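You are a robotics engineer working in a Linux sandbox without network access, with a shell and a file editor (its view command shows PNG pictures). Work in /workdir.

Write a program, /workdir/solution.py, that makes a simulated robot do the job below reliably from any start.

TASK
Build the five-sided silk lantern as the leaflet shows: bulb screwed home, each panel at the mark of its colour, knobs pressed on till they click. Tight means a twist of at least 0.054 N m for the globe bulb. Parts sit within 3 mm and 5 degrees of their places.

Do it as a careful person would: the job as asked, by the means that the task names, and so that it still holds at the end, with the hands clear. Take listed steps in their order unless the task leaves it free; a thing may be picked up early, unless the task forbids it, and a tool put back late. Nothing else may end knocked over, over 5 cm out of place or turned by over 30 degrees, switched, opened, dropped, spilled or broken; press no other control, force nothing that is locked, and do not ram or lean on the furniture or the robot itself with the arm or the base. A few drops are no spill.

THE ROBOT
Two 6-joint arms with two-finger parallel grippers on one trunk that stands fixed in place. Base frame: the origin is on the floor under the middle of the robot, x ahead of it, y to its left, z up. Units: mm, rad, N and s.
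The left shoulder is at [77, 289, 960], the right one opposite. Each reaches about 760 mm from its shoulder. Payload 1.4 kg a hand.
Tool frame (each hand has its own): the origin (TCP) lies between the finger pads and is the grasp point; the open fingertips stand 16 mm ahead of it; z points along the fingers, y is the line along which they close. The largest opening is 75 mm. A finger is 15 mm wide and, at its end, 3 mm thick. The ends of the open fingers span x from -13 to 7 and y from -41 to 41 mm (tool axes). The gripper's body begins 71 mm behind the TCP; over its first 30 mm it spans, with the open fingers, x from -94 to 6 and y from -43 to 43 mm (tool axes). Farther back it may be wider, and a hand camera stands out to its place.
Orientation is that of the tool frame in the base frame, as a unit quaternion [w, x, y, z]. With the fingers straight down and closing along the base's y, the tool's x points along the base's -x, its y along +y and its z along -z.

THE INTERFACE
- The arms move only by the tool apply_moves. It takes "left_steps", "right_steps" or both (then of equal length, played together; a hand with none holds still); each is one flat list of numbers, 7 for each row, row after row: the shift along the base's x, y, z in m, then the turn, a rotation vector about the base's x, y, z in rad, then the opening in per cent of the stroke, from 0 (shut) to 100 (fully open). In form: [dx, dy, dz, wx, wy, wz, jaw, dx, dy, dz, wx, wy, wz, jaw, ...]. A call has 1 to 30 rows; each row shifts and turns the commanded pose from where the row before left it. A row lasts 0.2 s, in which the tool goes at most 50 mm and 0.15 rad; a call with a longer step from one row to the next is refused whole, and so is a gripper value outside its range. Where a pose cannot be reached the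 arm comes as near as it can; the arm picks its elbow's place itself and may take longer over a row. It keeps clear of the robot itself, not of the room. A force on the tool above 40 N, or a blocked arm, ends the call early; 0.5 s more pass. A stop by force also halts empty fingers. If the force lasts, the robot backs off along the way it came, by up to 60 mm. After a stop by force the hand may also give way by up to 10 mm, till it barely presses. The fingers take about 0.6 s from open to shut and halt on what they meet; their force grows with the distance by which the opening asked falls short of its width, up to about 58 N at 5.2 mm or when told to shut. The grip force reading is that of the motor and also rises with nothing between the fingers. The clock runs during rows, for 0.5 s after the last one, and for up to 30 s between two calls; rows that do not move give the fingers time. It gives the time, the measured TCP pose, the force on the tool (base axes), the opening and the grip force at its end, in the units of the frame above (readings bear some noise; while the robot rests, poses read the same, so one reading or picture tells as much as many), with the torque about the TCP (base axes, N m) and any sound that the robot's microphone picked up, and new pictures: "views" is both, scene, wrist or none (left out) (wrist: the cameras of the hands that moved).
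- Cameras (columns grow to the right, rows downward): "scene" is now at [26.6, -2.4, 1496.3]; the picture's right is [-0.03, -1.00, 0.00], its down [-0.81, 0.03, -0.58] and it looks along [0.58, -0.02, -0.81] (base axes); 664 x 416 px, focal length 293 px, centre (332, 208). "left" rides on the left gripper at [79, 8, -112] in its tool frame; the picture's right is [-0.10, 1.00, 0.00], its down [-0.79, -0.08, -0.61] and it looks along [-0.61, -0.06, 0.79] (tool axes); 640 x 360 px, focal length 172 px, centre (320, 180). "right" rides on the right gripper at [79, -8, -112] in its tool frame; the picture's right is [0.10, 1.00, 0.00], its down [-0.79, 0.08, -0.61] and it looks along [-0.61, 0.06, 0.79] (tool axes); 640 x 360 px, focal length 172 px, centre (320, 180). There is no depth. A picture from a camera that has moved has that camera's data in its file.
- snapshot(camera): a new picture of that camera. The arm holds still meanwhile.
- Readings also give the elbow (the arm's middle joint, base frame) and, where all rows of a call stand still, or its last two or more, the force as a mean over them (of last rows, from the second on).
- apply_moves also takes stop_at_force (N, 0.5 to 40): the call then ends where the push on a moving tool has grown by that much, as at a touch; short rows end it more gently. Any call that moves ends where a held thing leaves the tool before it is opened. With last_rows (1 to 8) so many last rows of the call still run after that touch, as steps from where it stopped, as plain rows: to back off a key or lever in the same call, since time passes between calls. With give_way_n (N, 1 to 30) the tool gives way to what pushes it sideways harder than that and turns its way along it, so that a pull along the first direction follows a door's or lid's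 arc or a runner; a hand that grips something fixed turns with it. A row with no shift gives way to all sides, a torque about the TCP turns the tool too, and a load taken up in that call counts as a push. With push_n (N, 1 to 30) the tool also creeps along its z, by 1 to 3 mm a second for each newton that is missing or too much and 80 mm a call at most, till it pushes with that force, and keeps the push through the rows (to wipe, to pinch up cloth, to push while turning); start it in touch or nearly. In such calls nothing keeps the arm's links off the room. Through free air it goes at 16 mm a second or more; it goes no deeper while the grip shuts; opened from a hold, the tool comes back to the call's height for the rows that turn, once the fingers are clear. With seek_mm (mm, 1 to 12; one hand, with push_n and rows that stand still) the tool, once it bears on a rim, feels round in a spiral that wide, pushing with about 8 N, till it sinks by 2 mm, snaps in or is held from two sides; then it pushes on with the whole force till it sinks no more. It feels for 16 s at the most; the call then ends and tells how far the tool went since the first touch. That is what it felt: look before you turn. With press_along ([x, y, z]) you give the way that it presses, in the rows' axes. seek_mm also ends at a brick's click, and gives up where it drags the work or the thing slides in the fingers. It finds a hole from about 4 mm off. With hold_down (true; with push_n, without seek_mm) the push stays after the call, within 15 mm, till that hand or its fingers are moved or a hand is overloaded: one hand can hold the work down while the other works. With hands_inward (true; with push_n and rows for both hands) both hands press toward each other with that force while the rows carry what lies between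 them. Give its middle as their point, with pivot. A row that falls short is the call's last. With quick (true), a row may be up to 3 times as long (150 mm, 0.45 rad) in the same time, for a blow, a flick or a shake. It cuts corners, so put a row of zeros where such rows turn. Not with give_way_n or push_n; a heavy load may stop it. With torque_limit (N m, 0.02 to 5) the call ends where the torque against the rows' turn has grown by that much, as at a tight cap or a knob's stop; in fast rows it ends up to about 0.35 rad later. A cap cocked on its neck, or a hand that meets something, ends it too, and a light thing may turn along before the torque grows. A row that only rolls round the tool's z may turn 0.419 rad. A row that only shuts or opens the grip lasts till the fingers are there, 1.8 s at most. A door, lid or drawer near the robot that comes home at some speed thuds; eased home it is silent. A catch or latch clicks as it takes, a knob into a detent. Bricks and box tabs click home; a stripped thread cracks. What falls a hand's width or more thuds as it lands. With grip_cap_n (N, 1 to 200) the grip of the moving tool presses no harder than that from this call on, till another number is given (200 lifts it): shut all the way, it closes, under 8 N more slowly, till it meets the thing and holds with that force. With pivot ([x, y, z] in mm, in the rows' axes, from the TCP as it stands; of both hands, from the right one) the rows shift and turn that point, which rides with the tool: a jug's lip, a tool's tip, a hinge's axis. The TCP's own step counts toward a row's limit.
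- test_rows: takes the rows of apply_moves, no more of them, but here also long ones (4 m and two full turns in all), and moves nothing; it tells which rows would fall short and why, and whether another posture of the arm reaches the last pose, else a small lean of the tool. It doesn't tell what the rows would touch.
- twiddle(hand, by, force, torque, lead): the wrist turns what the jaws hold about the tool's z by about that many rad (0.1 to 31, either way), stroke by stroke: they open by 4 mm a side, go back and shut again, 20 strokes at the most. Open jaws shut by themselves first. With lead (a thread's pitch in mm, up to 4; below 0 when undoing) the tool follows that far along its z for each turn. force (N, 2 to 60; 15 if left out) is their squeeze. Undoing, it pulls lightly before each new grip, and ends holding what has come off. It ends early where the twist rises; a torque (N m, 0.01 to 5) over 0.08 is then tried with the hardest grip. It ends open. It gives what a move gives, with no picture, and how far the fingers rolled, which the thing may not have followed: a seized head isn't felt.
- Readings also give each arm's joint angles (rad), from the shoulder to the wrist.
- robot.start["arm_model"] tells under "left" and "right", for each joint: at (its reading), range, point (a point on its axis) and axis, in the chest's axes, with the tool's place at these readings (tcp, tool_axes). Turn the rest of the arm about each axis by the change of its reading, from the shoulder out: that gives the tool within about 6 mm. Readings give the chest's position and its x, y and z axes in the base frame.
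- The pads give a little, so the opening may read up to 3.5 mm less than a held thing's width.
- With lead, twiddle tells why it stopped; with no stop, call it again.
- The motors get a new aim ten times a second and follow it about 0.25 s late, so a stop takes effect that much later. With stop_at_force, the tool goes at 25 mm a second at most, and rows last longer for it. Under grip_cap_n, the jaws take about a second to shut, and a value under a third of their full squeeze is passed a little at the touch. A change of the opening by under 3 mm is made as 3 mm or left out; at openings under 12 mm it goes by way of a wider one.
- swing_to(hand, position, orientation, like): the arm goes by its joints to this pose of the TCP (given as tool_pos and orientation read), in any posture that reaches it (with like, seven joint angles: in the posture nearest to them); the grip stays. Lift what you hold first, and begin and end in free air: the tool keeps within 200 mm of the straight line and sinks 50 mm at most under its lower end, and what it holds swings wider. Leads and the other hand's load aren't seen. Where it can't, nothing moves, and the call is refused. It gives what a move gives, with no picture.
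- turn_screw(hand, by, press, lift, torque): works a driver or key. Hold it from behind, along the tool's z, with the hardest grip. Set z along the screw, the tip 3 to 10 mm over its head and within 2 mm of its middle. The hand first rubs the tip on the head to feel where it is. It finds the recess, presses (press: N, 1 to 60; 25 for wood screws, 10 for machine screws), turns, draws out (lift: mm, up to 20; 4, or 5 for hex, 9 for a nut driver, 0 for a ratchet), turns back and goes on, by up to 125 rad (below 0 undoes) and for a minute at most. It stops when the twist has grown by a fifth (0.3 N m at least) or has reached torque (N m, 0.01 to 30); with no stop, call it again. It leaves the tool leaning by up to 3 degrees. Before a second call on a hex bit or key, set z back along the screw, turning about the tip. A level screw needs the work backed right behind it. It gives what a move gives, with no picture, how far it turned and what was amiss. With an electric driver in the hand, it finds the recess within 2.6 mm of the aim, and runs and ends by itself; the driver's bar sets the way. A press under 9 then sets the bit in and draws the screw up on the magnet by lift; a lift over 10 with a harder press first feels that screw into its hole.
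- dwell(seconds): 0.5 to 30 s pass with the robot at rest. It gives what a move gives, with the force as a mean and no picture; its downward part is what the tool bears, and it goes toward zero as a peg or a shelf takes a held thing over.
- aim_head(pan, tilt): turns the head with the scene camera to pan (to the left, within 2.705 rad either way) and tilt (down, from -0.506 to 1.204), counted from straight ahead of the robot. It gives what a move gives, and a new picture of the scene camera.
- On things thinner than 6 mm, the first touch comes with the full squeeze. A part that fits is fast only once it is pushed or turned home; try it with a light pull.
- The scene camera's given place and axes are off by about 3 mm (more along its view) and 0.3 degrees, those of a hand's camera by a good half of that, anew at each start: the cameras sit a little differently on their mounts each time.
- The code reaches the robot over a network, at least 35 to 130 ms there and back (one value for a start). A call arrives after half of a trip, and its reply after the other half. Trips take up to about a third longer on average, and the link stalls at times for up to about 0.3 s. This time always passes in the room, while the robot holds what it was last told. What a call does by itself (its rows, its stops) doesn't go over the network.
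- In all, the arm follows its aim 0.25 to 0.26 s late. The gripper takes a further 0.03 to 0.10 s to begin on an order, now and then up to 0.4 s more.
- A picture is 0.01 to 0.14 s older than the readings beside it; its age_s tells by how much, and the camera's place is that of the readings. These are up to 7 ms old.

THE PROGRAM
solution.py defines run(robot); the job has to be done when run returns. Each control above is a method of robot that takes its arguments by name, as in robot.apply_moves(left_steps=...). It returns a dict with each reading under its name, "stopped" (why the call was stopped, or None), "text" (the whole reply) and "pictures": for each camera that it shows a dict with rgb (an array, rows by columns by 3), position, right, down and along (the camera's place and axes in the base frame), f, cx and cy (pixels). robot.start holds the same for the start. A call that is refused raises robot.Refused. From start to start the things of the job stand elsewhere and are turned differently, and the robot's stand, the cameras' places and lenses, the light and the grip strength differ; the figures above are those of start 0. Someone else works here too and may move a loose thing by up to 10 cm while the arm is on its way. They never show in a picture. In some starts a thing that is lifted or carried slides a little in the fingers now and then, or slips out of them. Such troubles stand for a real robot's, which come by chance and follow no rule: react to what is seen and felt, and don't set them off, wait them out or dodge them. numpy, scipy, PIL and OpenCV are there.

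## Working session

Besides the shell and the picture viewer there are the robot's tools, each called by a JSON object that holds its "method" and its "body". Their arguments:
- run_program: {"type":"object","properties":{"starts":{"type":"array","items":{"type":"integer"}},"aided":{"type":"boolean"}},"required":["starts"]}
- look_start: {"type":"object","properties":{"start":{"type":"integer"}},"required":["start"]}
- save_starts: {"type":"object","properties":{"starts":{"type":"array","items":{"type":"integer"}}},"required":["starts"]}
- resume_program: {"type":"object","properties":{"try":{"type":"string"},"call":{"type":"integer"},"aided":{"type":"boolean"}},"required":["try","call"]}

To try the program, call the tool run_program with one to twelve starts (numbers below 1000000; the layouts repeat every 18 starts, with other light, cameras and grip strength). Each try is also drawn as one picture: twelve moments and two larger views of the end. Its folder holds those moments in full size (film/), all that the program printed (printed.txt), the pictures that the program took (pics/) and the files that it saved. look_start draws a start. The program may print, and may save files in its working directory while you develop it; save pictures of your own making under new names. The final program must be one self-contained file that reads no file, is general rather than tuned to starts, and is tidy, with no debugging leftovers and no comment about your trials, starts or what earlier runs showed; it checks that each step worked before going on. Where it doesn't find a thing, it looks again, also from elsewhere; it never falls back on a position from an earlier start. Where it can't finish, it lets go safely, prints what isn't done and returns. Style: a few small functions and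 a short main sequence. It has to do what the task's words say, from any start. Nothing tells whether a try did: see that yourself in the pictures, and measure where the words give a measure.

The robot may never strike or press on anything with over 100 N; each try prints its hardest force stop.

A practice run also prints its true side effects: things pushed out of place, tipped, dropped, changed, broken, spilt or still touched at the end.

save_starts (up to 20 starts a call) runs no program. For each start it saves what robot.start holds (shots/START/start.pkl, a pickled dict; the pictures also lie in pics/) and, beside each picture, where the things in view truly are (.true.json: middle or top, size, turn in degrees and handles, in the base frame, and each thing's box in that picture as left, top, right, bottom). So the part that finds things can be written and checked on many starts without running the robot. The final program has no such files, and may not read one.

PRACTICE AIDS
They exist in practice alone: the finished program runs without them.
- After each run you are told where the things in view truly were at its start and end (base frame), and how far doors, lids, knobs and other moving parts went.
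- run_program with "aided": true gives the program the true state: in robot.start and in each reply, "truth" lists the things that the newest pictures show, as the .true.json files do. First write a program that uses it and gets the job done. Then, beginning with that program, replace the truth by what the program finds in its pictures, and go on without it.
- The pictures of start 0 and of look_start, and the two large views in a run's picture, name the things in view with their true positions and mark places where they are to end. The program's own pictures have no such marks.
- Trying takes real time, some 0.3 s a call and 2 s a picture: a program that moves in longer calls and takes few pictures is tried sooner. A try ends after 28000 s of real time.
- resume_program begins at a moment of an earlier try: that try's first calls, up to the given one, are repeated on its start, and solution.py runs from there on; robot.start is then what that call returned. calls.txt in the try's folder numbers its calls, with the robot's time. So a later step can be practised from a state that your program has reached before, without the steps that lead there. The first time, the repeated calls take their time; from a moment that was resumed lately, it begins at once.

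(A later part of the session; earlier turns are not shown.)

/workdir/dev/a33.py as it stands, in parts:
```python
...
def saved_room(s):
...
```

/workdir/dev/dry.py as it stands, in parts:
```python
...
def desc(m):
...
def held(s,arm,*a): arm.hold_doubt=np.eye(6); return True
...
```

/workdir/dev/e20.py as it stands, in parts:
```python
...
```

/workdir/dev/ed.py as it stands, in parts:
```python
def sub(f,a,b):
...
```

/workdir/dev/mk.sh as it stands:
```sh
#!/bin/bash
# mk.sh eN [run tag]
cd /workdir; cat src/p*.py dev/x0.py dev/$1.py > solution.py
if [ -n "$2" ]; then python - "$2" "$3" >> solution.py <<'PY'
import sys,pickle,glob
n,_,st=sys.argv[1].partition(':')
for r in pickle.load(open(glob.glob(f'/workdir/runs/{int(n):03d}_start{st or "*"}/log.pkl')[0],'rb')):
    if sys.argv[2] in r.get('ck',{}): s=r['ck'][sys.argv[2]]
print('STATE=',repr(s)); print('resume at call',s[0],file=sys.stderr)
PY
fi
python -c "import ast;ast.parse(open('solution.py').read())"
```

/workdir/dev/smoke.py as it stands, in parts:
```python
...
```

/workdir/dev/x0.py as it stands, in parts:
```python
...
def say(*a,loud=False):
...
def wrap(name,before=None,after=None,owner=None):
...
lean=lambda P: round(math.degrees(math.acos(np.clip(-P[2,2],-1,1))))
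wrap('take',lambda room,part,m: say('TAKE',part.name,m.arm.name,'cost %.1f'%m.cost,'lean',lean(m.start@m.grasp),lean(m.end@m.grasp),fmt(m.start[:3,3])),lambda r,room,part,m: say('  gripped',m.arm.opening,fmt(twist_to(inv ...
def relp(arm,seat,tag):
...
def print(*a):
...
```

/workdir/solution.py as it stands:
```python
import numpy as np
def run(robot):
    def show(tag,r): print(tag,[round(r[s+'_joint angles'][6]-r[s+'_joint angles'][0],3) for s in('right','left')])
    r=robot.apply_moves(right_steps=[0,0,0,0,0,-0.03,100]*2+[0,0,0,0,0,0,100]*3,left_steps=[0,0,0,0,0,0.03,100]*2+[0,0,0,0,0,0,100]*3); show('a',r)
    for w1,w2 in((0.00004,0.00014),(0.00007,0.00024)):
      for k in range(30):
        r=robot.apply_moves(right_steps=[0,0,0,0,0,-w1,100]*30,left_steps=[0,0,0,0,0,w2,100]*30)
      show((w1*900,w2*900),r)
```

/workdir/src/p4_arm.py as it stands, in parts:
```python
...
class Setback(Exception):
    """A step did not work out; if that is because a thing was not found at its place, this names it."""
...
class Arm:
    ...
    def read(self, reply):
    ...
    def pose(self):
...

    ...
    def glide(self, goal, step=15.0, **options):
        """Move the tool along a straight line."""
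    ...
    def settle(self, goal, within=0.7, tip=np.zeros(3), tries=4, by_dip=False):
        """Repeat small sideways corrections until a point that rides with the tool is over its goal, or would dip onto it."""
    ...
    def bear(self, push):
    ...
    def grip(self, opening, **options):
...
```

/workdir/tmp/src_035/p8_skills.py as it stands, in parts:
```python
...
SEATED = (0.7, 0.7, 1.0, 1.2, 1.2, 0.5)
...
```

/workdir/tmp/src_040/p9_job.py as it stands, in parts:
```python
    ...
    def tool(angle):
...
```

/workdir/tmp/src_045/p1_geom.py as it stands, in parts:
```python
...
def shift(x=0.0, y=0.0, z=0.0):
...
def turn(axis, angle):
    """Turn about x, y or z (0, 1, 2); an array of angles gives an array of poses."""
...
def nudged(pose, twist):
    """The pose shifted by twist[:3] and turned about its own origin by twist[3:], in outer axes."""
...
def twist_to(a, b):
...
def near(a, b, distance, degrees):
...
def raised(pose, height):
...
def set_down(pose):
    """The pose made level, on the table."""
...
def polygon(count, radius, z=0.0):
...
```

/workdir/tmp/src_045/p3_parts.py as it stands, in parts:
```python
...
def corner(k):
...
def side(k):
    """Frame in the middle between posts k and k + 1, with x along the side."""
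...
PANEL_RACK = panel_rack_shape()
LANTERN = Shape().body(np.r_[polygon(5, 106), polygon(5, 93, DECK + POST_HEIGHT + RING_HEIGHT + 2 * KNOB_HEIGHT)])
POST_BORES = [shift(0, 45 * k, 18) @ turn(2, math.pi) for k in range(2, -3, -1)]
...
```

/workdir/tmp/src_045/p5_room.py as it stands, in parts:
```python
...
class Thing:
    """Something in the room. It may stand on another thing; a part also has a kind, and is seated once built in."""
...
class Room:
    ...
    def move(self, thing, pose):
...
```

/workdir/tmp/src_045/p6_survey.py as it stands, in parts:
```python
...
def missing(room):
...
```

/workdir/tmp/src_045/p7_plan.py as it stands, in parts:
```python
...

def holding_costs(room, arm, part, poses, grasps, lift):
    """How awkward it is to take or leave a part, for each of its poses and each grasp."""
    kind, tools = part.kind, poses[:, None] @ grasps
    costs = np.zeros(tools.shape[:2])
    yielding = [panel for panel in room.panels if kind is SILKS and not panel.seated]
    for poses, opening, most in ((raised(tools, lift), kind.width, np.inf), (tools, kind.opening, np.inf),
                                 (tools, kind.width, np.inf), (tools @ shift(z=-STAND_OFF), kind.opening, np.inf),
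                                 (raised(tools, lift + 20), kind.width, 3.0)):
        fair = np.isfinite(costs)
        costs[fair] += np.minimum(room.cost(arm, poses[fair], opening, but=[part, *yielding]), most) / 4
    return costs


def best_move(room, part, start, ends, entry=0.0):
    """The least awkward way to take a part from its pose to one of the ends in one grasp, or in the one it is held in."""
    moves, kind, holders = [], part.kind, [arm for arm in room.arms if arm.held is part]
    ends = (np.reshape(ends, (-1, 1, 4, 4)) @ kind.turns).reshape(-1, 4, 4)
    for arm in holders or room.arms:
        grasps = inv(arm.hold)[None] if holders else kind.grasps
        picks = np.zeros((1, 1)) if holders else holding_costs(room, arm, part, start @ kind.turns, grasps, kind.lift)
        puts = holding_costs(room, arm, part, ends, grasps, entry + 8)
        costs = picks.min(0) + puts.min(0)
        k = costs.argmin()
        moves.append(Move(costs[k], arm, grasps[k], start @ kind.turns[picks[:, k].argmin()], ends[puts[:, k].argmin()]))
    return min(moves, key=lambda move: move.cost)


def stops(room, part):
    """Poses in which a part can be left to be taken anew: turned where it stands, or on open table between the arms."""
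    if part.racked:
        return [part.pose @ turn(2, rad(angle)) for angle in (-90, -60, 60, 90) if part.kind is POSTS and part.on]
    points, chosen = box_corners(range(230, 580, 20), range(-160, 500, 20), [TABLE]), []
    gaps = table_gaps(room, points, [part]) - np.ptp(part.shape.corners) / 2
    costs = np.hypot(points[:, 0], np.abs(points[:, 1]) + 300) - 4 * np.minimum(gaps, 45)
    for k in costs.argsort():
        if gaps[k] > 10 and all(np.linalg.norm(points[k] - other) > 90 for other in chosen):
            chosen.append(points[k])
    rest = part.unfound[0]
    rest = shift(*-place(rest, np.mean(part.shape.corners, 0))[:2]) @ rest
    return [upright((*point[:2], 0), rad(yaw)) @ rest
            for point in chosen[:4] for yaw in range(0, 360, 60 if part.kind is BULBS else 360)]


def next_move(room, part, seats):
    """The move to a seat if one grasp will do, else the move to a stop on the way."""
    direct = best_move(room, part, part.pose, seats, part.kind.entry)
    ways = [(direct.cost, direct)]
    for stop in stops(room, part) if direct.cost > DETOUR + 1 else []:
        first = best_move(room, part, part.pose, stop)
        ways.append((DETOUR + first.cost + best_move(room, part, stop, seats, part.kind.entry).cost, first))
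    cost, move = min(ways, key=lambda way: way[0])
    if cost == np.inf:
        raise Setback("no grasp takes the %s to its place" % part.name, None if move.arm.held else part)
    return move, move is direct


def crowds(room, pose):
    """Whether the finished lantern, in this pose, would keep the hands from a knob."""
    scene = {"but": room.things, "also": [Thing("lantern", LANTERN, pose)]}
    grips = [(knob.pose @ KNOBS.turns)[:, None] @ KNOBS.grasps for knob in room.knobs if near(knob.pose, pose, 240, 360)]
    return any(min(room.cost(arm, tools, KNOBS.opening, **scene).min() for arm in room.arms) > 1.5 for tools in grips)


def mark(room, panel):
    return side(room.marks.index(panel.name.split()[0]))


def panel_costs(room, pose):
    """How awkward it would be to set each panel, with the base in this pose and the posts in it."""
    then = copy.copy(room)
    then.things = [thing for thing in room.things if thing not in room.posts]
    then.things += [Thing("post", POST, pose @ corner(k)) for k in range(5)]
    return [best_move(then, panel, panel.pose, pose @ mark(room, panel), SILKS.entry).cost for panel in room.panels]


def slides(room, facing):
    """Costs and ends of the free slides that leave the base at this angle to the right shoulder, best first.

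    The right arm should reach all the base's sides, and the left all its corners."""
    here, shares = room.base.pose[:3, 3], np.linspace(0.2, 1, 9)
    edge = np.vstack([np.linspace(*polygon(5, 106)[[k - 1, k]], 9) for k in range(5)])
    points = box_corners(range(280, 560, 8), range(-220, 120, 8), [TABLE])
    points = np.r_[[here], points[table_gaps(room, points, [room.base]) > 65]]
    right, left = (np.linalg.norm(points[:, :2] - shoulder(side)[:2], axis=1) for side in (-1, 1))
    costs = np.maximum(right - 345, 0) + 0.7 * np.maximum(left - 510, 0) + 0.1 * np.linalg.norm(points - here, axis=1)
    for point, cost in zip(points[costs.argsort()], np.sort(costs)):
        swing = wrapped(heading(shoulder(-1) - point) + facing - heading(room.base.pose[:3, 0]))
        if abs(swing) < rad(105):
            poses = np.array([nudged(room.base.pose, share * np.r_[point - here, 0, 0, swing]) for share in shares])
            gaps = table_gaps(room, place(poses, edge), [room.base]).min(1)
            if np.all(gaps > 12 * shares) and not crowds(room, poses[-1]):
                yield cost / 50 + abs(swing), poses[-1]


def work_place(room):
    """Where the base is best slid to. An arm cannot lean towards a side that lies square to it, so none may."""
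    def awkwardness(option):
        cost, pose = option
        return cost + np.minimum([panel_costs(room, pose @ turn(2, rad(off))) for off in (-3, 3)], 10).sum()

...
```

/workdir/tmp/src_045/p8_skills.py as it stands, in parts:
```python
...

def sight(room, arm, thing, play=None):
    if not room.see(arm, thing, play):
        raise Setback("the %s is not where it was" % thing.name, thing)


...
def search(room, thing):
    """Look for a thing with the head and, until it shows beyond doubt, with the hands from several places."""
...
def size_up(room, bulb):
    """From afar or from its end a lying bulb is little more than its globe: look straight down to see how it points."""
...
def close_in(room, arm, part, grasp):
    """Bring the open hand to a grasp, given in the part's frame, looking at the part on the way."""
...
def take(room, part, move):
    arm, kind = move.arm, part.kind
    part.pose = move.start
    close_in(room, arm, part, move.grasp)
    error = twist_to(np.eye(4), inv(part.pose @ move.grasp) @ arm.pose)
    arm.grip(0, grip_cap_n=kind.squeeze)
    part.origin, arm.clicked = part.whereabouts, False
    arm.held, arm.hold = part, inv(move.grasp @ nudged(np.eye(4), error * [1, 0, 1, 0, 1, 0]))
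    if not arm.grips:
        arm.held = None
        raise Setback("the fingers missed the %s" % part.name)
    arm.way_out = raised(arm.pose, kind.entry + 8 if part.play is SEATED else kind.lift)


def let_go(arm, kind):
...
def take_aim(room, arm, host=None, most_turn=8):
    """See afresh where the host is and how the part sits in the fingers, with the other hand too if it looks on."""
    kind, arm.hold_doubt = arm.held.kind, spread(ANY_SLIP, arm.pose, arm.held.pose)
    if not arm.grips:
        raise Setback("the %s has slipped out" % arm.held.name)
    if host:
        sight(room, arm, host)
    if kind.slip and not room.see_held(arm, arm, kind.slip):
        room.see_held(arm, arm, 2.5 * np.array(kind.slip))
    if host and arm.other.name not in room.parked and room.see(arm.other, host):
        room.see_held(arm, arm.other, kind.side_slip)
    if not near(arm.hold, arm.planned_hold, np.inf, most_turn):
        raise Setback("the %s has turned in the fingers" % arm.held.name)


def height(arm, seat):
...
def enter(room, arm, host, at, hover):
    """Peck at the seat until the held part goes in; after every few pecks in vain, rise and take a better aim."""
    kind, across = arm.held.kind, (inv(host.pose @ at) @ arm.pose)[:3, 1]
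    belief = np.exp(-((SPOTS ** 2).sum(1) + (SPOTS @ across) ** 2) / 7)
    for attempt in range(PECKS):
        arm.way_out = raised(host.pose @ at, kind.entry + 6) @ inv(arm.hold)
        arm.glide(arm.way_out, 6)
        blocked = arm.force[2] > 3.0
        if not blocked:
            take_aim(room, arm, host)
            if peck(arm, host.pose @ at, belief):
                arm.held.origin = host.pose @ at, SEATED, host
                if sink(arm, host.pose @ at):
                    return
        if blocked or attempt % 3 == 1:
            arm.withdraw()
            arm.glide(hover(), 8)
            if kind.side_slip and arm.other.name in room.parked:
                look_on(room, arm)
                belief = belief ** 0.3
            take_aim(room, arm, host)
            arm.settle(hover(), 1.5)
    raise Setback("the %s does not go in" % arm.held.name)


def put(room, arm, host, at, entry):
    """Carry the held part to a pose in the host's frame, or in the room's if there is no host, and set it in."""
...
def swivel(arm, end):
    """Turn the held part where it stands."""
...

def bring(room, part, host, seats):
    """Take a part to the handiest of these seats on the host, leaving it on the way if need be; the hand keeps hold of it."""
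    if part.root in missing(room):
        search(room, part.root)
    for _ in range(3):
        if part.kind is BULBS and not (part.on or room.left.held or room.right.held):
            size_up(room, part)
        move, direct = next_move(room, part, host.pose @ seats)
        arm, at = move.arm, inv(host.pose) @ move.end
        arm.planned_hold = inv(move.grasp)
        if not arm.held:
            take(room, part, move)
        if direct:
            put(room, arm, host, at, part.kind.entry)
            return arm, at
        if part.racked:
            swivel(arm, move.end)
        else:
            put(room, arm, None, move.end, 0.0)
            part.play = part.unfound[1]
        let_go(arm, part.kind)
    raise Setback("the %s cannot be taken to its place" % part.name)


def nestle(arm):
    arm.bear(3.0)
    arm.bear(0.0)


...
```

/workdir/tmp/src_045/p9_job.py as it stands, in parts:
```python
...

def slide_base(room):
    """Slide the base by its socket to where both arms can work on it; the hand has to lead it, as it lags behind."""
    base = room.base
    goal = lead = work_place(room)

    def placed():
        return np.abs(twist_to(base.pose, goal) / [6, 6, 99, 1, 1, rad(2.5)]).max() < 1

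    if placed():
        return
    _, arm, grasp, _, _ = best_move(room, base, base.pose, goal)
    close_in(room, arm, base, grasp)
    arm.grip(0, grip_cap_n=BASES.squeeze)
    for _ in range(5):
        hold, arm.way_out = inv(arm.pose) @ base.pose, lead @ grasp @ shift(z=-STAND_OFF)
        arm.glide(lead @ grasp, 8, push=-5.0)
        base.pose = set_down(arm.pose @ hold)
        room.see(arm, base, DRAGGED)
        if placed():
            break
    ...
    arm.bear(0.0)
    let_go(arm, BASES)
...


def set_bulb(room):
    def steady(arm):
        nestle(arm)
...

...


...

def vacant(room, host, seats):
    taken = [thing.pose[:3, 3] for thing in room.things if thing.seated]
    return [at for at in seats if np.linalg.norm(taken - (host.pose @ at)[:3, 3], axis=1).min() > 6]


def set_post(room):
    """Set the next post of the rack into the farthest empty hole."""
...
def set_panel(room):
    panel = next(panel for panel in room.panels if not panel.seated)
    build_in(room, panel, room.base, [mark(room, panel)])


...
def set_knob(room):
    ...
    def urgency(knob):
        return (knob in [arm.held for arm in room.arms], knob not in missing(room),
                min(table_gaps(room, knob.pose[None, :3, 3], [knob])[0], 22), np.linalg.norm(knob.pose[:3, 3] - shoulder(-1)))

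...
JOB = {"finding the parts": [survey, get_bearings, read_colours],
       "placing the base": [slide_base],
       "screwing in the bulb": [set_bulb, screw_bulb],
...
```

```bash
cd /workdir/dev; cat > t.py <<'E'
from ed import sub
# lift helper
sub('p7','''def holding_costs(room, arm, part, poses, grasps, lift):
    """How awkward it is to take or leave a part, for each of its poses and each grasp."""
    kind, tools = part.kind, poses[:, None] @ grasps
''','''def in_lantern(pose):
    return pose[2, 3] > TABLE + DECK - 3


def lift_from(pose, kind):
    """How far a part has to rise to come clear of where it stands."""
    return kind.entry + 8 if in_lantern(pose) else kind.lift


def holding_costs(room, arm, part, poses, grasps):
    """How awkward it is to take or leave a part, for each of its poses and each grasp."""
    kind, tools, lift = part.kind, poses[:, None] @ grasps, lift_from(poses[0], part.kind)
''')
sub('p7','def best_move(room, part, start, ends, entry=0.0):','def best_move(room, part, start, ends):')
sub('p7','start @ kind.turns, grasps, kind.lift)','start @ kind.turns, grasps)')
sub('p7','ends, grasps, entry + 8)','ends, grasps)')
sub('p7','''    """Poses in which a part can be left to be taken anew: turned where it stands, or on open table between the arms."""
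    if part.racked:
        return [part.pose @ turn(2, rad(angle)) for angle in (-90, -60, 60, 90) if part.kind is POSTS and part.on]
''','''    """Poses in which a part can be left to be taken anew: a panel between other posts, a post turned where it stands,
    anything else on open table between the arms."""
    if part.kind is SILKS:
        return [room.base.pose @ at for at in vacant(room, room.base, [side(k) for k in range(5)])]
    if part.kind is POSTS:
        return [part.pose @ turn(2, rad(angle)) for angle in (-90, -60, 60, 90) if part.on]
''')
sub('p7','''def stops(room, part):''','''def vacant(room, host, seats):
    taken = [thing.pose[:3, 3] for thing in room.things if thing.seated]
    return [at for at in seats if np.linalg.norm(taken - (host.pose @ at)[:3, 3], axis=1).min() > 6]


def stops(room, part):''')
sub('p9','''def vacant(room, host, seats):
    taken = [thing.pose[:3, 3] for thing in room.things if thing.seated]
    return [at for at in seats if np.linalg.norm(taken - (host.pose @ at)[:3, 3], axis=1).min() > 6]


''','')
sub('p7','direct = best_move(room, part, part.pose, seats, part.kind.entry)','direct = best_move(room, part, part.pose, seats)')
sub('p7','best_move(room, part, stop, seats, part.kind.entry).cost','best_move(room, part, stop, seats).cost')
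sub('p7','''    scene = {"but": room.things, "also": [Thing("lantern", LANTERN, pose)]}
    grips = [(knob.pose @ KNOBS.turns)[:, None] @ KNOBS.grasps for knob in room.knobs if near(knob.pose, pose, 240, 360)]
    return any(min(room.cost(arm, tools, KNOBS.opening, **scene).min() for arm in room.arms) > 1.5 for tools in grips)
''','''    then = copy.copy(room)
    then.things = [Thing("lantern", LANTERN, pose)]
    return any(all(holding_costs(then, arm, knob, knob.pose @ KNOBS.turns, KNOBS.grasps).min() > 1.5 for arm in room.arms)
               for knob in room.knobs if near(knob.pose, pose, 260, 360))
''')
sub('p7','pose @ mark(room, panel), SILKS.entry).cost','pose @ mark(room, panel)).cost')
sub('p7','for off in (-3, 3)], 10).sum()','for off in (-3, 0, 3)], 5).sum() / 2')
sub('p8','raised(arm.pose, kind.entry + 8 if part.play is SEATED else kind.lift)','raised(arm.pose, lift_from(part.pose, kind))')
# optional look at the host
sub('p8','''    """See afresh where the host is and how the part sits in the fingers, with the other hand too if it looks on."""
''','''    """See afresh how the part sits in the fingers, with the other hand too if it looks on; tell whether the host shows."""
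''')
sub('p8','''    if host:
        sight(room, arm, host)
    if kind.slip and''','''    seen = host is None or room.see(arm, host)
    if kind.slip and''')
sub('p8','''        raise Setback("the %s has turned in the fingers" % arm.held.name)
''','''        raise Setback("the %s has turned in the fingers" % arm.held.name)
    return seen
''')
sub('p8','''    take_aim(room, arm, host)
    arm.settle(tool(*hovers[best]), 1.5)
''','''    if not take_aim(room, arm, host):
        raise Setback("the %s is not where it was" % host.name, host)
    arm.settle(tool(*hovers[best]), 1.5)
''')
sub('p8','''        arm, at = move.arm, inv(host.pose) @ move.end
        arm.planned_hold = inv(move.grasp)
        if not arm.held:
            take(room, part, move)
        if direct:
            put(room, arm, host, at, part.kind.entry)
            return arm, at
        if part.racked:
            swivel(arm, move.end)
        else:
            put(room, arm, None, move.end, 0.0)
            part.play = part.unfound[1]
        let_go(arm, part.kind)
''','''        arm, at = move.arm, inv(host.pose) @ move.end
        arm.planned_hold = inv(move.grasp)
        if not arm.held:
            take(room, part, move)
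        if direct or part.kind is SILKS:
            put(room, arm, host, at, part.kind.entry)
            if direct:
                return arm, at
            nestle(arm)
            part.whereabouts = host.pose @ at, SEATED, host
        elif part.kind is POSTS:
            swivel(arm, move.end)
        else:
            put(room, arm, None, move.end, 0.0)
            part.play = part.unfound[1]
        let_go(arm, part.kind)
''')
sub('p9',open('/workdir/src/p9_job.py').read().split('def slide_base(room):')[1].split('def set_bulb')[0].join(['def slide_base(room):','']),'''def arrived(base, goal):
    return np.abs(twist_to(base.pose, goal) / [6, 6, 99, 1, 1, rad(2.5)]).max() < 1


def drag_base(room, goal):
    """Slide the base by its socket; the hand has to lead it, as it lags behind."""
    base, lead = room.base, goal
    _, arm, grasp, _, _ = best_move(room, base, base.pose, goal)
    close_in(room, arm, base, grasp)
    arm.grip(0, grip_cap_n=BASES.squeeze)
    for _ in range(4):
        hold, arm.way_out = inv(arm.pose) @ base.pose, lead @ grasp @ shift(z=-STAND_OFF)
        arm.glide(lead @ grasp, 8, push=-5.0)
        base.pose = set_down(arm.pose @ hold)
        room.see(arm, base, DRAGGED)
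        if arrived(base, goal):
            break
        lead = nudged(lead, twist_to(base.pose, goal).clip(*np.outer((-1, 1), [13, 13, 0, 0, 0, 0.35])))
    arm.bear(0.0)
    let_go(arm, BASES)
    sight(room, arm, base, DRAGGED)
    base.pose = set_down(base.pose)
    sight(room, arm, base, LOOSE)


def place_base(room):
    """Bring the base to where both arms can work on it."""
    goal = work_place(room)
    for _ in range(3):
        if not arrived(room.base, goal):
            drag_base(room, goal)


''')
sub('p9','[slide_base]','[place_base]')
sub('p9','''    panel = next(panel for panel in room.panels if not panel.seated)
    build_in''','''    """Set the panel that is under way, else the most awkward one, while there are still free sides to leave it in."""
    def urgency(panel):
        cost = best_move(room, panel, panel.pose, room.base.pose @ mark(room, panel)).cost
        return in_hand(room, panel) or panel.on is room.base, max(cost, DETOUR)

    panel = max((panel for panel in room.panels if not panel.seated), key=urgency)
    build_in''')
sub('p9','knob in [arm.held for arm in room.arms], knob','in_hand(room, knob), knob')
sub('p8','''def sight(room''','''def in_hand(room, part):
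    return any(arm.held is part for arm in room.arms)


def sight(room''')
sub('p8','not (part.on or room.left.held or room.right.held)','not (part.on or in_hand(room, part))')
E
python t.py; sed -i 's/slide_base/place_base/; s/'"'slide'"'/'"'place'"'/' e20.py; cat dryall.sh; grep -n "slide_base\|\.entry)" *.py | head; cat a78.py
```

```text
export OMP_NUM_THREADS=1; cd /workdir/dev
(python dry.py 0 1 2 3 4 5 6 7 8 > ../tmp/d1.txt 2>&1 &  python dry.py 9 10 11 12 13 14 15 16 17 > ../tmp/d2.txt 2>&1; wait); cat ../tmp/d1.txt ../tmp/d2.txt | sed -E 's/ [a-z]{2}:[lr]0\.[0-9]\([0-9>]*\)/./g' | cut -c1-520
e16.py:4:    get_bearings(room); slide_base(room); checkpoint(room,'base')
t.py:44:sub('p7','direct = best_move(room, part, part.pose, seats, part.kind.entry)','direct = best_move(room, part, part.pose, seats)')
t.py:45:sub('p7','best_move(room, part, stop, seats, part.kind.entry).cost','best_move(room, part, stop, seats).cost')
t.py:54:sub('p7','pose @ mark(room, panel), SILKS.entry).cost','pose @ mark(room, panel)).cost')
t.py:80:            put(room, arm, host, at, part.kind.entry)
t.py:93:            put(room, arm, host, at, part.kind.entry)
t.py:105:sub('p9',open('/workdir/src/p9_job.py').read().split('def slide_base(room):')[1].split('def set_bulb')[0].join(['def slide_base(room):','']),'''def arrived(base, goal):
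t.py:139:sub('p9','[slide_base]','[place_base]')
from a33 import *
import util
np.set_printoptions(precision=1)
for s in map(int,sys.argv[1:]):
    room=saved_room(s); t=time.time(); P=work_place(room)
    print(s,'base',room.base.pose[:2,3].round(),'->',P[:2,3],'swing %.0f'%np.degrees(twist_to(room.base.pose,P)[5]),np.array(panel_costs(room,P)),'%.0fs'%(time.time()-t),flush=True)
```

```bash
cd /workdir/dev; time bash dryall.sh
```

```text
0. screw:r0/80 po:r1.1(30>30)..... ye:r1.0(30>30) bl:r1.0(40>40)...... kn:l1.6(40>40). kn:r1.0(20>20) calls 261 21s
1. screw:r0/80...... bl:r1.0(10>10)..... kn:l1.3(20>20).. !!no grasp takes the knob to its place ['set_knob', 'build_in', 'bring', 'next_move'] calls 226 60s
2. screw:r0/80............... kn:l3.2(40>40) [2,2s] calls 249 24s
3. screw:r0/80.... [3,2s]....... kn:l1.3(20>20).. kn:r1.2(20>20). [2,2s] [2,3s] calls 246 29s
4 bu:l1.6(30>80) screw:r0/80...... ye:r1.3(20>20) bl:r1.5(50>50)....... kn:r1.0(20>20) [2,2s] kn:l1.9(40>40) calls 260 30s
5.. screw:r0/80................ calls 256 60s
6. screw:r0/80............. kn:r1.2(20>20). kn:r1.2(20>20) calls 245 22s
7. screw:r0/80 po:r1.1(0>0)............ kn:l1.2(30>30).. calls 249 21s
8 bu:l1.6(14>70) screw:r0/80............... FAIL16 [2,4s] kn:r2.3(30>30) [2,2s] calls 246 31s
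9. screw:r0/80.............. kn:l1.2(30>30).. calls 261 23s
10. screw:r0/80................ calls 252 25s
11. screw:r0/80 po:r2.3(0>0).............. kn:l1.7(40>40) calls 249 21s
12. screw:r0/80...... pu:r1.4(30>30)..... kn:l1.2(20>20). kn:l1.2(20>20) kn:l1.3(20>20) [2,3s] calls 244 28s
13. screw:r0/80..... [3,2s]...... kn:l1.3(20>20). kn:r1.2(20>20).. calls 244 23s
14. screw:r0/80................ calls 249 25s
15. screw:r0/80.............. kn:r1.4(20>20) kn:r1.2(20>20) calls 247 27s
16. screw:r0/80 po:r1.9(0>0)..... bl:r1.0(40>40)...... kn:l1.2(30>30).. calls 251 26s
17 bu:l1.3(17>80) screw:r10/80...... ye:l1.5(50>50)........ kn:l1.2(30>30) kn:r1.2(30>30) calls 267 26s
real	5m4.045s
user	8m47.323s
sys	0m1.314s
```

```bash
cd /workdir/dev; cat a79.py | head -30; cat > a91.py <<'E'
from a33 import *
np.set_printoptions(precision=1)
for s in map(int,sys.argv[1:]):
    room=saved_room(s); t=time.time(); P=work_place(room)
    print(s,'base',room.base.pose[:2,3].round(),'->',P[:2,3],'swing %.0f'%np.degrees(twist_to(room.base.pose,P)[5]),np.array(panel_costs(room,P)),'%.0fs'%(time.time()-t),crowds(room,P),flush=True)
    then=copy.copy(room); then.things=[Thing('lantern',LANTERN,P)]
    for k in room.knobs:
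        print('   ',k.pose[:2,3],[round(holding_costs(r,a,k,k.pose@KNOBS.turns,KNOBS.grasps).min(),1) for r in (room,then) for a in room.arms])
E
python a91.py 1 2 8
```

```text
from a33 import *
# top views of layouts with the work place
ims=[]
for s in map(int,sys.argv[1:]):
    room=saved_room(s); P=work_place(room); im=np.full((330,480,3),255,np.uint8)
    px=lambda p: np.c_[(600-p[:,1])*.4,(800-p[:,0])*.45*.89].astype(np.int32)
    def draw(shape,pose,col,th=1): cv2.polylines(im,[cv2.convexHull(px(place(pose,np.array(shape.corners))))],True,col,th)
    for t in room.things+room.furniture[:1]: draw(t.shape,t.pose,(0,0,0))
    draw(BASE,P,(0,0,255),2)
    cv2.polylines(im,[px(place(room.table,np.array([[360,0,0],[0,0,0],[0,-960,0],[360,-960,0],[360,-495,0],[700,-495,0]])))],False,(0,150,0))
    cv2.polylines(im,[px(np.array([[160,430],[160,-430]]))],False,(255,0,0))
    for sd in(-1,1): cv2.circle(im,tuple(px(shoulder(sd)[None])[0]),int(465*.4),(200,200,200))
    cv2.putText(im,str(s),(5,20),0,.7,(0,0,0)); ims.append(im)
sheet(ims,3)
1 base [ 386. -119.] -> [ 386.3 -119.5] swing 0 [0.6 1.  0.5 0.3 0.3] 45s True
    [282.7 275.7] [np.float64(0.0), np.float64(0.4), np.float64(0.0), np.float64(0.4)]
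    [ 184.8 -127.6] [np.float64(0.7), np.float64(0.6), np.float64(inf), np.float64(inf)]
    [233.4  55.6] [np.float64(0.1), np.float64(0.1), np.float64(0.1), np.float64(0.2)]
    [239.2 146.9] [np.float64(0.1), np.float64(0.2), np.float64(0.1), np.float64(0.1)]
    [226.9 203.4] [np.float64(0.1), np.float64(0.3), np.float64(0.1), np.float64(0.3)]
2 base [ 388. -173.] -> [ 344. -140.] swing -15 [0.3 0.3 0.3 0.6 0.4] 10s False
    [323.1 -28.2] [np.float64(0.0), np.float64(0.0), np.float64(1.3), np.float64(inf)]
    [337.7  27. ] [np.float64(0.0), np.float64(0.0), np.float64(0.0), np.float64(0.1)]
    [281.1  41.3] [np.float64(0.0), np.float64(0.0), np.float64(0.0), np.float64(0.1)]
    [326.9 239.8] [np.float64(0.0), np.float64(0.3), np.float64(0.0), np.float64(0.3)]
    [314.5 146.3] [np.float64(0.0), np.float64(0.1), np.float64(0.0), np.float64(0.1)]
8 base [386. -97.] -> [ 360. -132.] swing -32 [0.3 0.6 0.4 0.4 0.3] 10s False
    [255.3 -86.7] [np.float64(0.1), np.float64(0.1), np.float64(inf), np.float64(0.8)]
    [253.5 -23.5] [np.float64(0.1), np.float64(0.1), np.float64(0.2), np.float64(0.1)]
    [245.8 215.7] [np.float64(0.1), np.float64(0.2), np.float64(0.1), np.float64(0.2)]
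    [245.6  74.4] [np.float64(0.1), np.float64(0.1), np.float64(0.1), np.float64(0.1)]
    [242.4 154.3] [np.float64(0.1), np.float64(0.1), np.float64(0.1), np.float64(0.1)]
```

```bash
cd /workdir/dev; cat > t.py <<'E'
from ed import sub
s=open('/workdir/src/p7_plan.py').read()
sub('p7',s[s.index('def crowds('):s.index('def mark(')],'''def imagine(room, gone, added):
    """The room without some things and with some others, to plan in."""
    then = copy.copy(room)
    then.things = [thing for thing in room.things if thing not in gone] + added
    return then


def crowded(room, pose):
    """The knobs that the finished lantern, in this pose, would keep the hands from."""
    then = imagine(room, room.things, [Thing("lantern", LANTERN, pose)])
    return [knob for knob in room.knobs if near(knob.pose, pose, 260, 360) and all(
        holding_costs(then, arm, knob, knob.pose @ KNOBS.turns, KNOBS.grasps).min() > 1.0 for arm in room.arms)]


''')
sub('p7','''    then = copy.copy(room)
    then.things = [thing for thing in room.things if thing not in room.posts]
    then.things += [Thing("post", POST, pose @ corner(k)) for k in range(5)]
''','''    then = imagine(room, room.posts, [Thing("post", POST, pose @ corner(k)) for k in range(5)])
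''')
sub('p7','if np.all(gaps > 12 * shares) and not crowds(room, poses[-1]):','if np.all(gaps > 12 * shares):')
sub('p7','''        return cost + np.minimum([panel_costs(room, pose @ turn(2, rad(off))) for off in (-3, 0, 3)], 5).sum() / 2
''','''        panels = [panel_costs(room, pose @ turn(2, rad(off))) for off in (-3, 0, 3)]
        return cost + np.minimum(panels, 5).sum() / 2 + len(crowded(room, pose))
''')
s=open('/workdir/src/p8_skills.py').read()
sub('p8',s[s.index('def bring('):s.index('def nestle(')],'''def leave(room, part, move):
    """Take a part to a stop on its way, and let go of it there."""
    take(room, part, move)
    if part.kind is POSTS:
        swivel(move.arm, move.end)
    elif in_lantern(move.end):
        at = inv(room.base.pose) @ move.end
        put(room, move.arm, room.base, at, part.kind.entry)
        nestle(move.arm)
        part.whereabouts = room.base.pose @ at, SEATED, room.base
    else:
        put(room, move.arm, None, move.end, 0.0)
        part.play = part.unfound[1]
    let_go(move.arm, part.kind)


def bring(room, part, host, seats):
    """Take a part to the handiest of these seats on the host, leaving it on the way if need be; the hand keeps hold of it."""
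    if part.root in missing(room):
        search(room, part.root)
    for _ in range(3):
        if part.kind is BULBS and not (part.on or in_hand(room, part)):
            size_up(room, part)
        move, direct = next_move(room, part, host.pose @ seats)
        if direct:
            at = inv(host.pose) @ move.end
            take(room, part, move)
            put(room, move.arm, host, at, part.kind.entry)
            return move.arm, at
        leave(room, part, move)
    raise Setback("the %s cannot be taken to its place" % part.name)


''')
sub('p8','''    arm, kind = move.arm, part.kind
    part.pose = move.start
''','''    """Grip a part as the move has it, unless the hand holds it already."""
    arm, kind = move.arm, part.kind
    arm.planned_hold = inv(move.grasp)
    if arm.held:
        return
    part.pose = move.start
''')
sub('p9','''def set_bulb(room):''','''def make_room(room):
    """Move aside the knobs that could hardly be picked up once the lantern stands."""
    then = imagine(room, [], [Thing("lantern", LANTERN, room.base.pose)])
    for knob in [knob for knob in room.knobs if in_hand(room, knob)] + crowded(room, room.base.pose):
        ways = [(best_move(room, knob, knob.pose, stop), best_move(then, knob, stop, stop)) for stop in stops(then, knob)]
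        move, later = min(ways, key=lambda way: way[0].cost + way[1].cost)
        if move.cost + later.cost < np.inf:
            leave(room, knob, move)


def set_bulb(room):''')
sub('p9','[place_base]','[place_base, make_room]')
sub('/workdir/dev/x0.py',"wrap('take',lambda room,part,m: say('TAKE',","wrap('take',lambda room,part,m: say('HOLDING' if m.arm.held else 'TAKE',")
E
python t.py; time bash dryall.sh
```

```text
0. screw:r0/80 po:r1.1(30>30)..... ye:r1.0(30>30) bl:r1.0(40>40)...... kn:l1.6(40>40). kn:r1.0(20>20) calls 261 22s
1 kn:r4.2(10>10). screw:r0/80............ kn:l1.2(10>10)... calls 253 21s
2. screw:r0/80............... kn:l1.9(40>40) [2,2s] calls 248 26s
3. screw:r0/80.... [3,2s]....... kn:l1.3(20>20).. kn:r1.2(20>20). [3,2s] [3,2s] calls 246 28s
4. bu:l1.6(30>80) screw:r0/80...... ye:r1.3(20>20) bl:r1.5(50>50)...... kn:l1.1(20>20) [3,2s]. kn:r1.0(20>20) [3,2s] calls 271 29s
5.. screw:r0/80................ calls 256 56s
6. screw:r0/80............. kn:r1.2(20>20). kn:r1.2(20>20) calls 245 20s
7. screw:r0/80 po:r1.1(0>0)............ kn:l1.2(30>30).. calls 249 19s
8 bu:l1.6(0>70) screw:r0/80............... [3,2s] FAIL16 !!no grasp takes the knob to its place ['set_knob', 'build_in', 'bring', 'next_move'] calls 237 30s
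9. screw:r0/80.............. kn:l1.2(30>30).. calls 261 25s
10. screw:r0/80................ calls 252 26s
11. screw:r0/80 po:r2.3(0>0).............. kn:l1.7(40>40) calls 249 24s
12. screw:r0/80...... pu:r1.4(30>30)..... kn:l1.2(20>20). kn:l1.2(20>20) kn:l1.3(20>20) [3,2s] [4,3s] calls 244 31s
13. screw:r0/80..... [3,2s]...... kn:l1.3(20>20). kn:r1.2(20>20).. calls 244 23s
14. screw:r0/80................ calls 249 24s
15. screw:r0/80.............. kn:r1.4(20>20) kn:r1.2(20>20) calls 246 24s
16. screw:r0/80 po:r1.9(0>0)..... bl:r1.0(40>40)...... kn:l1.2(30>30).. calls 251 21s
17 bu:l1.3(17>80) screw:r10/80...... ye:l1.5(50>50)........ kn:l1.2(30>30) kn:r1.2(30>30) calls 267 20s
real	4m16.709s
user	7m53.957s
sys	0m1.193s
```

```bash
cd /workdir/dev; cat > a92.py <<'E'
import dry,util
from dry import *
_nm=util.next_move
def nm(room,part,seats):
    if part.kind is KNOBS:
        print('knob',part.pose[:2,3],desc(best_move(room,part,part.pose,seats)),'self',desc(best_move(room,part,part.pose,part.pose)),[(s[:2,3],desc(best_move(room,part,part.pose,s)),desc(best_move(room,part,s,seats))) for s in stops(room,part)],room.base.pose[:2,3])
    return _nm(room,part,seats)
util.next_move=nm
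_l=util.leave
def lv(room,part,m):
    then=imagine(room,[],[Thing("lantern", LANTERN, room.base.pose)])
    print('leave',part.pose[:2,3],m.end[:2,3],room.base.pose[:2,3],[(s[:2,3],desc(best_move(room,part,part.pose,s)),desc(best_move(then,part,s,s))) for s in stops(then,part)]); _l(room,part,m)
util.leave=lv
src=open('dry.py').read().split("if __name__=='__main__':\n")[1]
exec('if 1:\n'+src)
E
OMP_NUM_THREADS=1 python a92.py 1 | head -3 & OMP_NUM_THREADS=1 python a92.py 8 > ../tmp/o8; wait; cat ../tmp/o8
```

```text
leave [ 184.83 -127.56] [450.   0.] [ 356.32 -113.11] [(array([230., -20.]), 'r4.3(10>10)', 'r0.3(10>10)'), (array([450.,   0.]), 'r4.2(10>10)', 'r0.2(0>0)'), (array([310.,  40.]), 'l4.2(10>10)', 'l0.2(0>0)'), (array([ 230., -160.]), 'r4.3(10>10)', 'r1.1(20>20)')]
knob [282.73 275.72] l0.7(10>10) self l0.1(0>0) [(array([230., -20.]), 'l0.6(30>30)', 'r0.8(10>10)'), (array([310.,  40.]), 'l0.1(0>0)', 'r0.5(0>0)'), (array([310., 140.]), 'l0.1(0>0)', 'r0.5(0>0)'), (array([410.,  60.]), 'l0.1(0>0)', 'r0.5(0>0)')] [ 356.32 -113.11]
knob [226.91 203.42] l1.2(10>10) self l0.3(20>20) [(array([230., -20.]), 'r0.5(20>20)', 'r0.8(10>10)'), (array([310.,  40.]), 'l0.3(20>20)', 'r0.5(0>0)'), (array([310., 140.]), 'l0.3(20>20)', 'r0.5(0>0)'), (array([410.,  60.]), 'l0.3(20>20)', 'r0.5(0>0)')] [ 356.32 -113.11]
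knob [245.77 215.66] l0.8(10>10) self l0.2(10>10) [(array([230.,  20.]), 'l0.4(10>10)', 'r0.8(10>10)'), (array([330.,  60.]), 'l0.1(0>0)', 'r0.5(0>0)'), (array([ 230., -160.]), 'r0.7(30>30)', 'r1.5(20>20)'), (array([430.,  40.]), 'l0.1(0>0)', 'r0.5(0>0)')] [ 372.38 -109.29]
knob [242.42 154.32] r0.7(10>10) self l0.2(10>10) [(array([230.,  20.]), 'l0.4(10>10)', 'r0.8(10>10)'), (array([330.,  60.]), 'l0.2(0>0)', 'r0.5(0>0)'), (array([230., 140.]), 'l0.2(10>10)', 'r1.1(20>20)'), (array([ 230., -160.]), 'r0.5(30>30)', 'r1.5(20>20)')] [ 372.38 -109.29]
knob [245.61  74.43] r0.5(0>0) self r0.2(0>0) [(array([230.,  60.]), 'l0.3(20>20)', 'r0.8(10>10)'), (array([330.,  60.]), 'r0.1(0>0)', 'r0.5(0>0)'), (array([230., 160.]), 'l0.2(10>10)', 'r1.2(20>20)'), (array([ 230., -160.]), 'r0.6(30>30)', 'r1.5(20>20)')] [ 372.38 -109.29]
knob [253.49 -23.52] r0.9(10>10) self r0.5(20>20) [(array([230.,   0.]), 'r0.5(10>10)', 'r0.8(10>10)'), (array([230., 100.]), 'r0.5(20>20)', 'r1.2(20>20)'), (array([330.,  60.]), 'r0.4(10>10)', 'r0.6(10>10)'), (array([ 230., -160.]), 'r0.8(20>20)', 'r1.5(20>20)')] [ 372.38 -109.29]
knob [255.27 -86.72] linf(30>30) self linf(30>30) [(array([230.,   0.]), 'linf(30>30)', 'r1.0(10>10)'), (array([230., 100.]), 'linf(30>30)', 'r1.2(20>20)'), (array([330.,  60.]), 'linf(30>30)', 'r0.7(10>10)'), (array([ 230., -160.]), 'linf(30>30)', 'r1.6(20>20)')] [ 372.38 -109.29]
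8 bu:l1.6(0>70) screw:r0/80 po:r0.2(10>10) po:r0.3(10>10) po:r0.1(10>10) po:r0.2(10>10) po:r0.1(10>10) ye:r0.5(10>10) bl:r0.4(20>20) gr:r0.3(10>10) re:r0.3(10>10) pu:r0.6(30>30) ri:r0.2(10>10) kn:l0.8(10>10) kn:r0.7(10>10) kn:r0.5(0>0) kn:r0.9(10>10) [3,2s] FAIL16 !!no grasp takes the knob to its place ['set_knob', 'build_in', 'bring', 'nm', 'next_move'] calls 237 44s
```

```bash
cd /workdir/dev; cat > t.py <<'E'
from ed import sub
s=open('/workdir/src/p9_job.py').read()
sub('p9',s[s.index('def place_base('):s.index('def set_bulb(')],'''def make_room(room, pose):
    """Move aside the knobs that could hardly be picked up once the lantern stands in this pose."""
    then = imagine(room, [], [Thing("lantern", LANTERN, pose)])
    for knob in [knob for knob in room.knobs if in_hand(room, knob)] + crowded(room, pose):
        ways = [(best_move(room, knob, knob.pose, stop), best_move(then, knob, stop, stop)) for stop in stops(then, knob)]
        move, later = min(ways, key=lambda way: way[0].cost + way[1].cost)
        if move.cost + later.cost < np.inf:
            leave(room, knob, move)


def place_base(room):
    """Bring the base to where both arms can work on it."""
    goal = work_place(room)
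    make_room(room, goal)
    for _ in range(3):
        if not arrived(room.base, goal):
            drag_base(room, goal)
    make_room(room, room.base.pose)


''')
sub('p9','[place_base, make_room]','[place_base]')
sub('p7','KNOBS.grasps).min() > 1.0','KNOBS.grasps).min() > 0.7')
sub('p3','np.r_[polygon(5, 106), polygon(5, 93, DECK','np.r_[polygon(5, 112), polygon(5, 100, DECK')
E
python t.py; time bash dryall.sh
```

```text
0. screw:r0/80 po:r1.1(30>30)..... ye:r1.0(30>30) bl:r1.0(40>40)...... kn:l1.6(40>40). kn:r1.0(20>20) calls 261 23s
1.. screw:r0/80............ kn:l1.2(20>20)... calls 253 22s
2. screw:r0/80............... kn:r1.3(10>10) calls 246 25s
3. screw:r0/80.... [3,2s]....... kn:l1.3(20>20).. kn:r1.2(20>20). [3,2s] calls 246 25s
4. bu:l1.6(30>80) screw:r0/80...... ye:r1.3(20>20) bl:r1.5(50>50)........ kn:r1.0(20>20) [3,2s] calls 269 28s
5.. screw:r0/80................ calls 256 57s
6. screw:r0/80............. kn:r1.2(20>20). kn:r1.2(20>20) calls 245 23s
7. screw:r0/80 po:r1.1(0>0)............ kn:l1.2(30>30).. calls 249 21s
8. bu:l1.6(14>70) screw:r0/80............... kn:r1.0(10>10) FAIL16 FAIL16 calls 258 34s
9. screw:r0/80.............. kn:l1.2(30>30).. calls 261 26s
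10. screw:r0/80................ calls 252 27s
11.. screw:r0/80 po:r2.3(0>0)............... calls 262 25s
12.. screw:r0/80....... gr:r1.0(20>20). bl:r1.0(40>40).. kn:l1.2(20>20).. kn:l1.2(20>20) calls 256 27s
13. screw:r0/80........... kn:l1.3(20>20). kn:r1.2(20>20).. calls 244 23s
14. screw:r0/80................ calls 249 23s
15. screw:r0/80.............. kn:r1.4(20>20) kn:r1.2(20>20) [3,2s] calls 246 25s
16. screw:r0/80 po:r1.9(0>0)..... bl:r1.0(40>40)...... kn:l1.2(30>30).. calls 251 24s
17 bu:l1.3(17>80) screw:r10/80...... ye:l1.5(50>50)........ kn:l1.2(30>30) kn:r1.2(30>30) calls 267 22s
real	4m22.163s
user	8m2.885s
sys	0m1.244s
```

```bash
cd /workdir/dev; ./mk.sh e20; python smoke.py 30 | tail -3
```

```text
smoke ok 34
```

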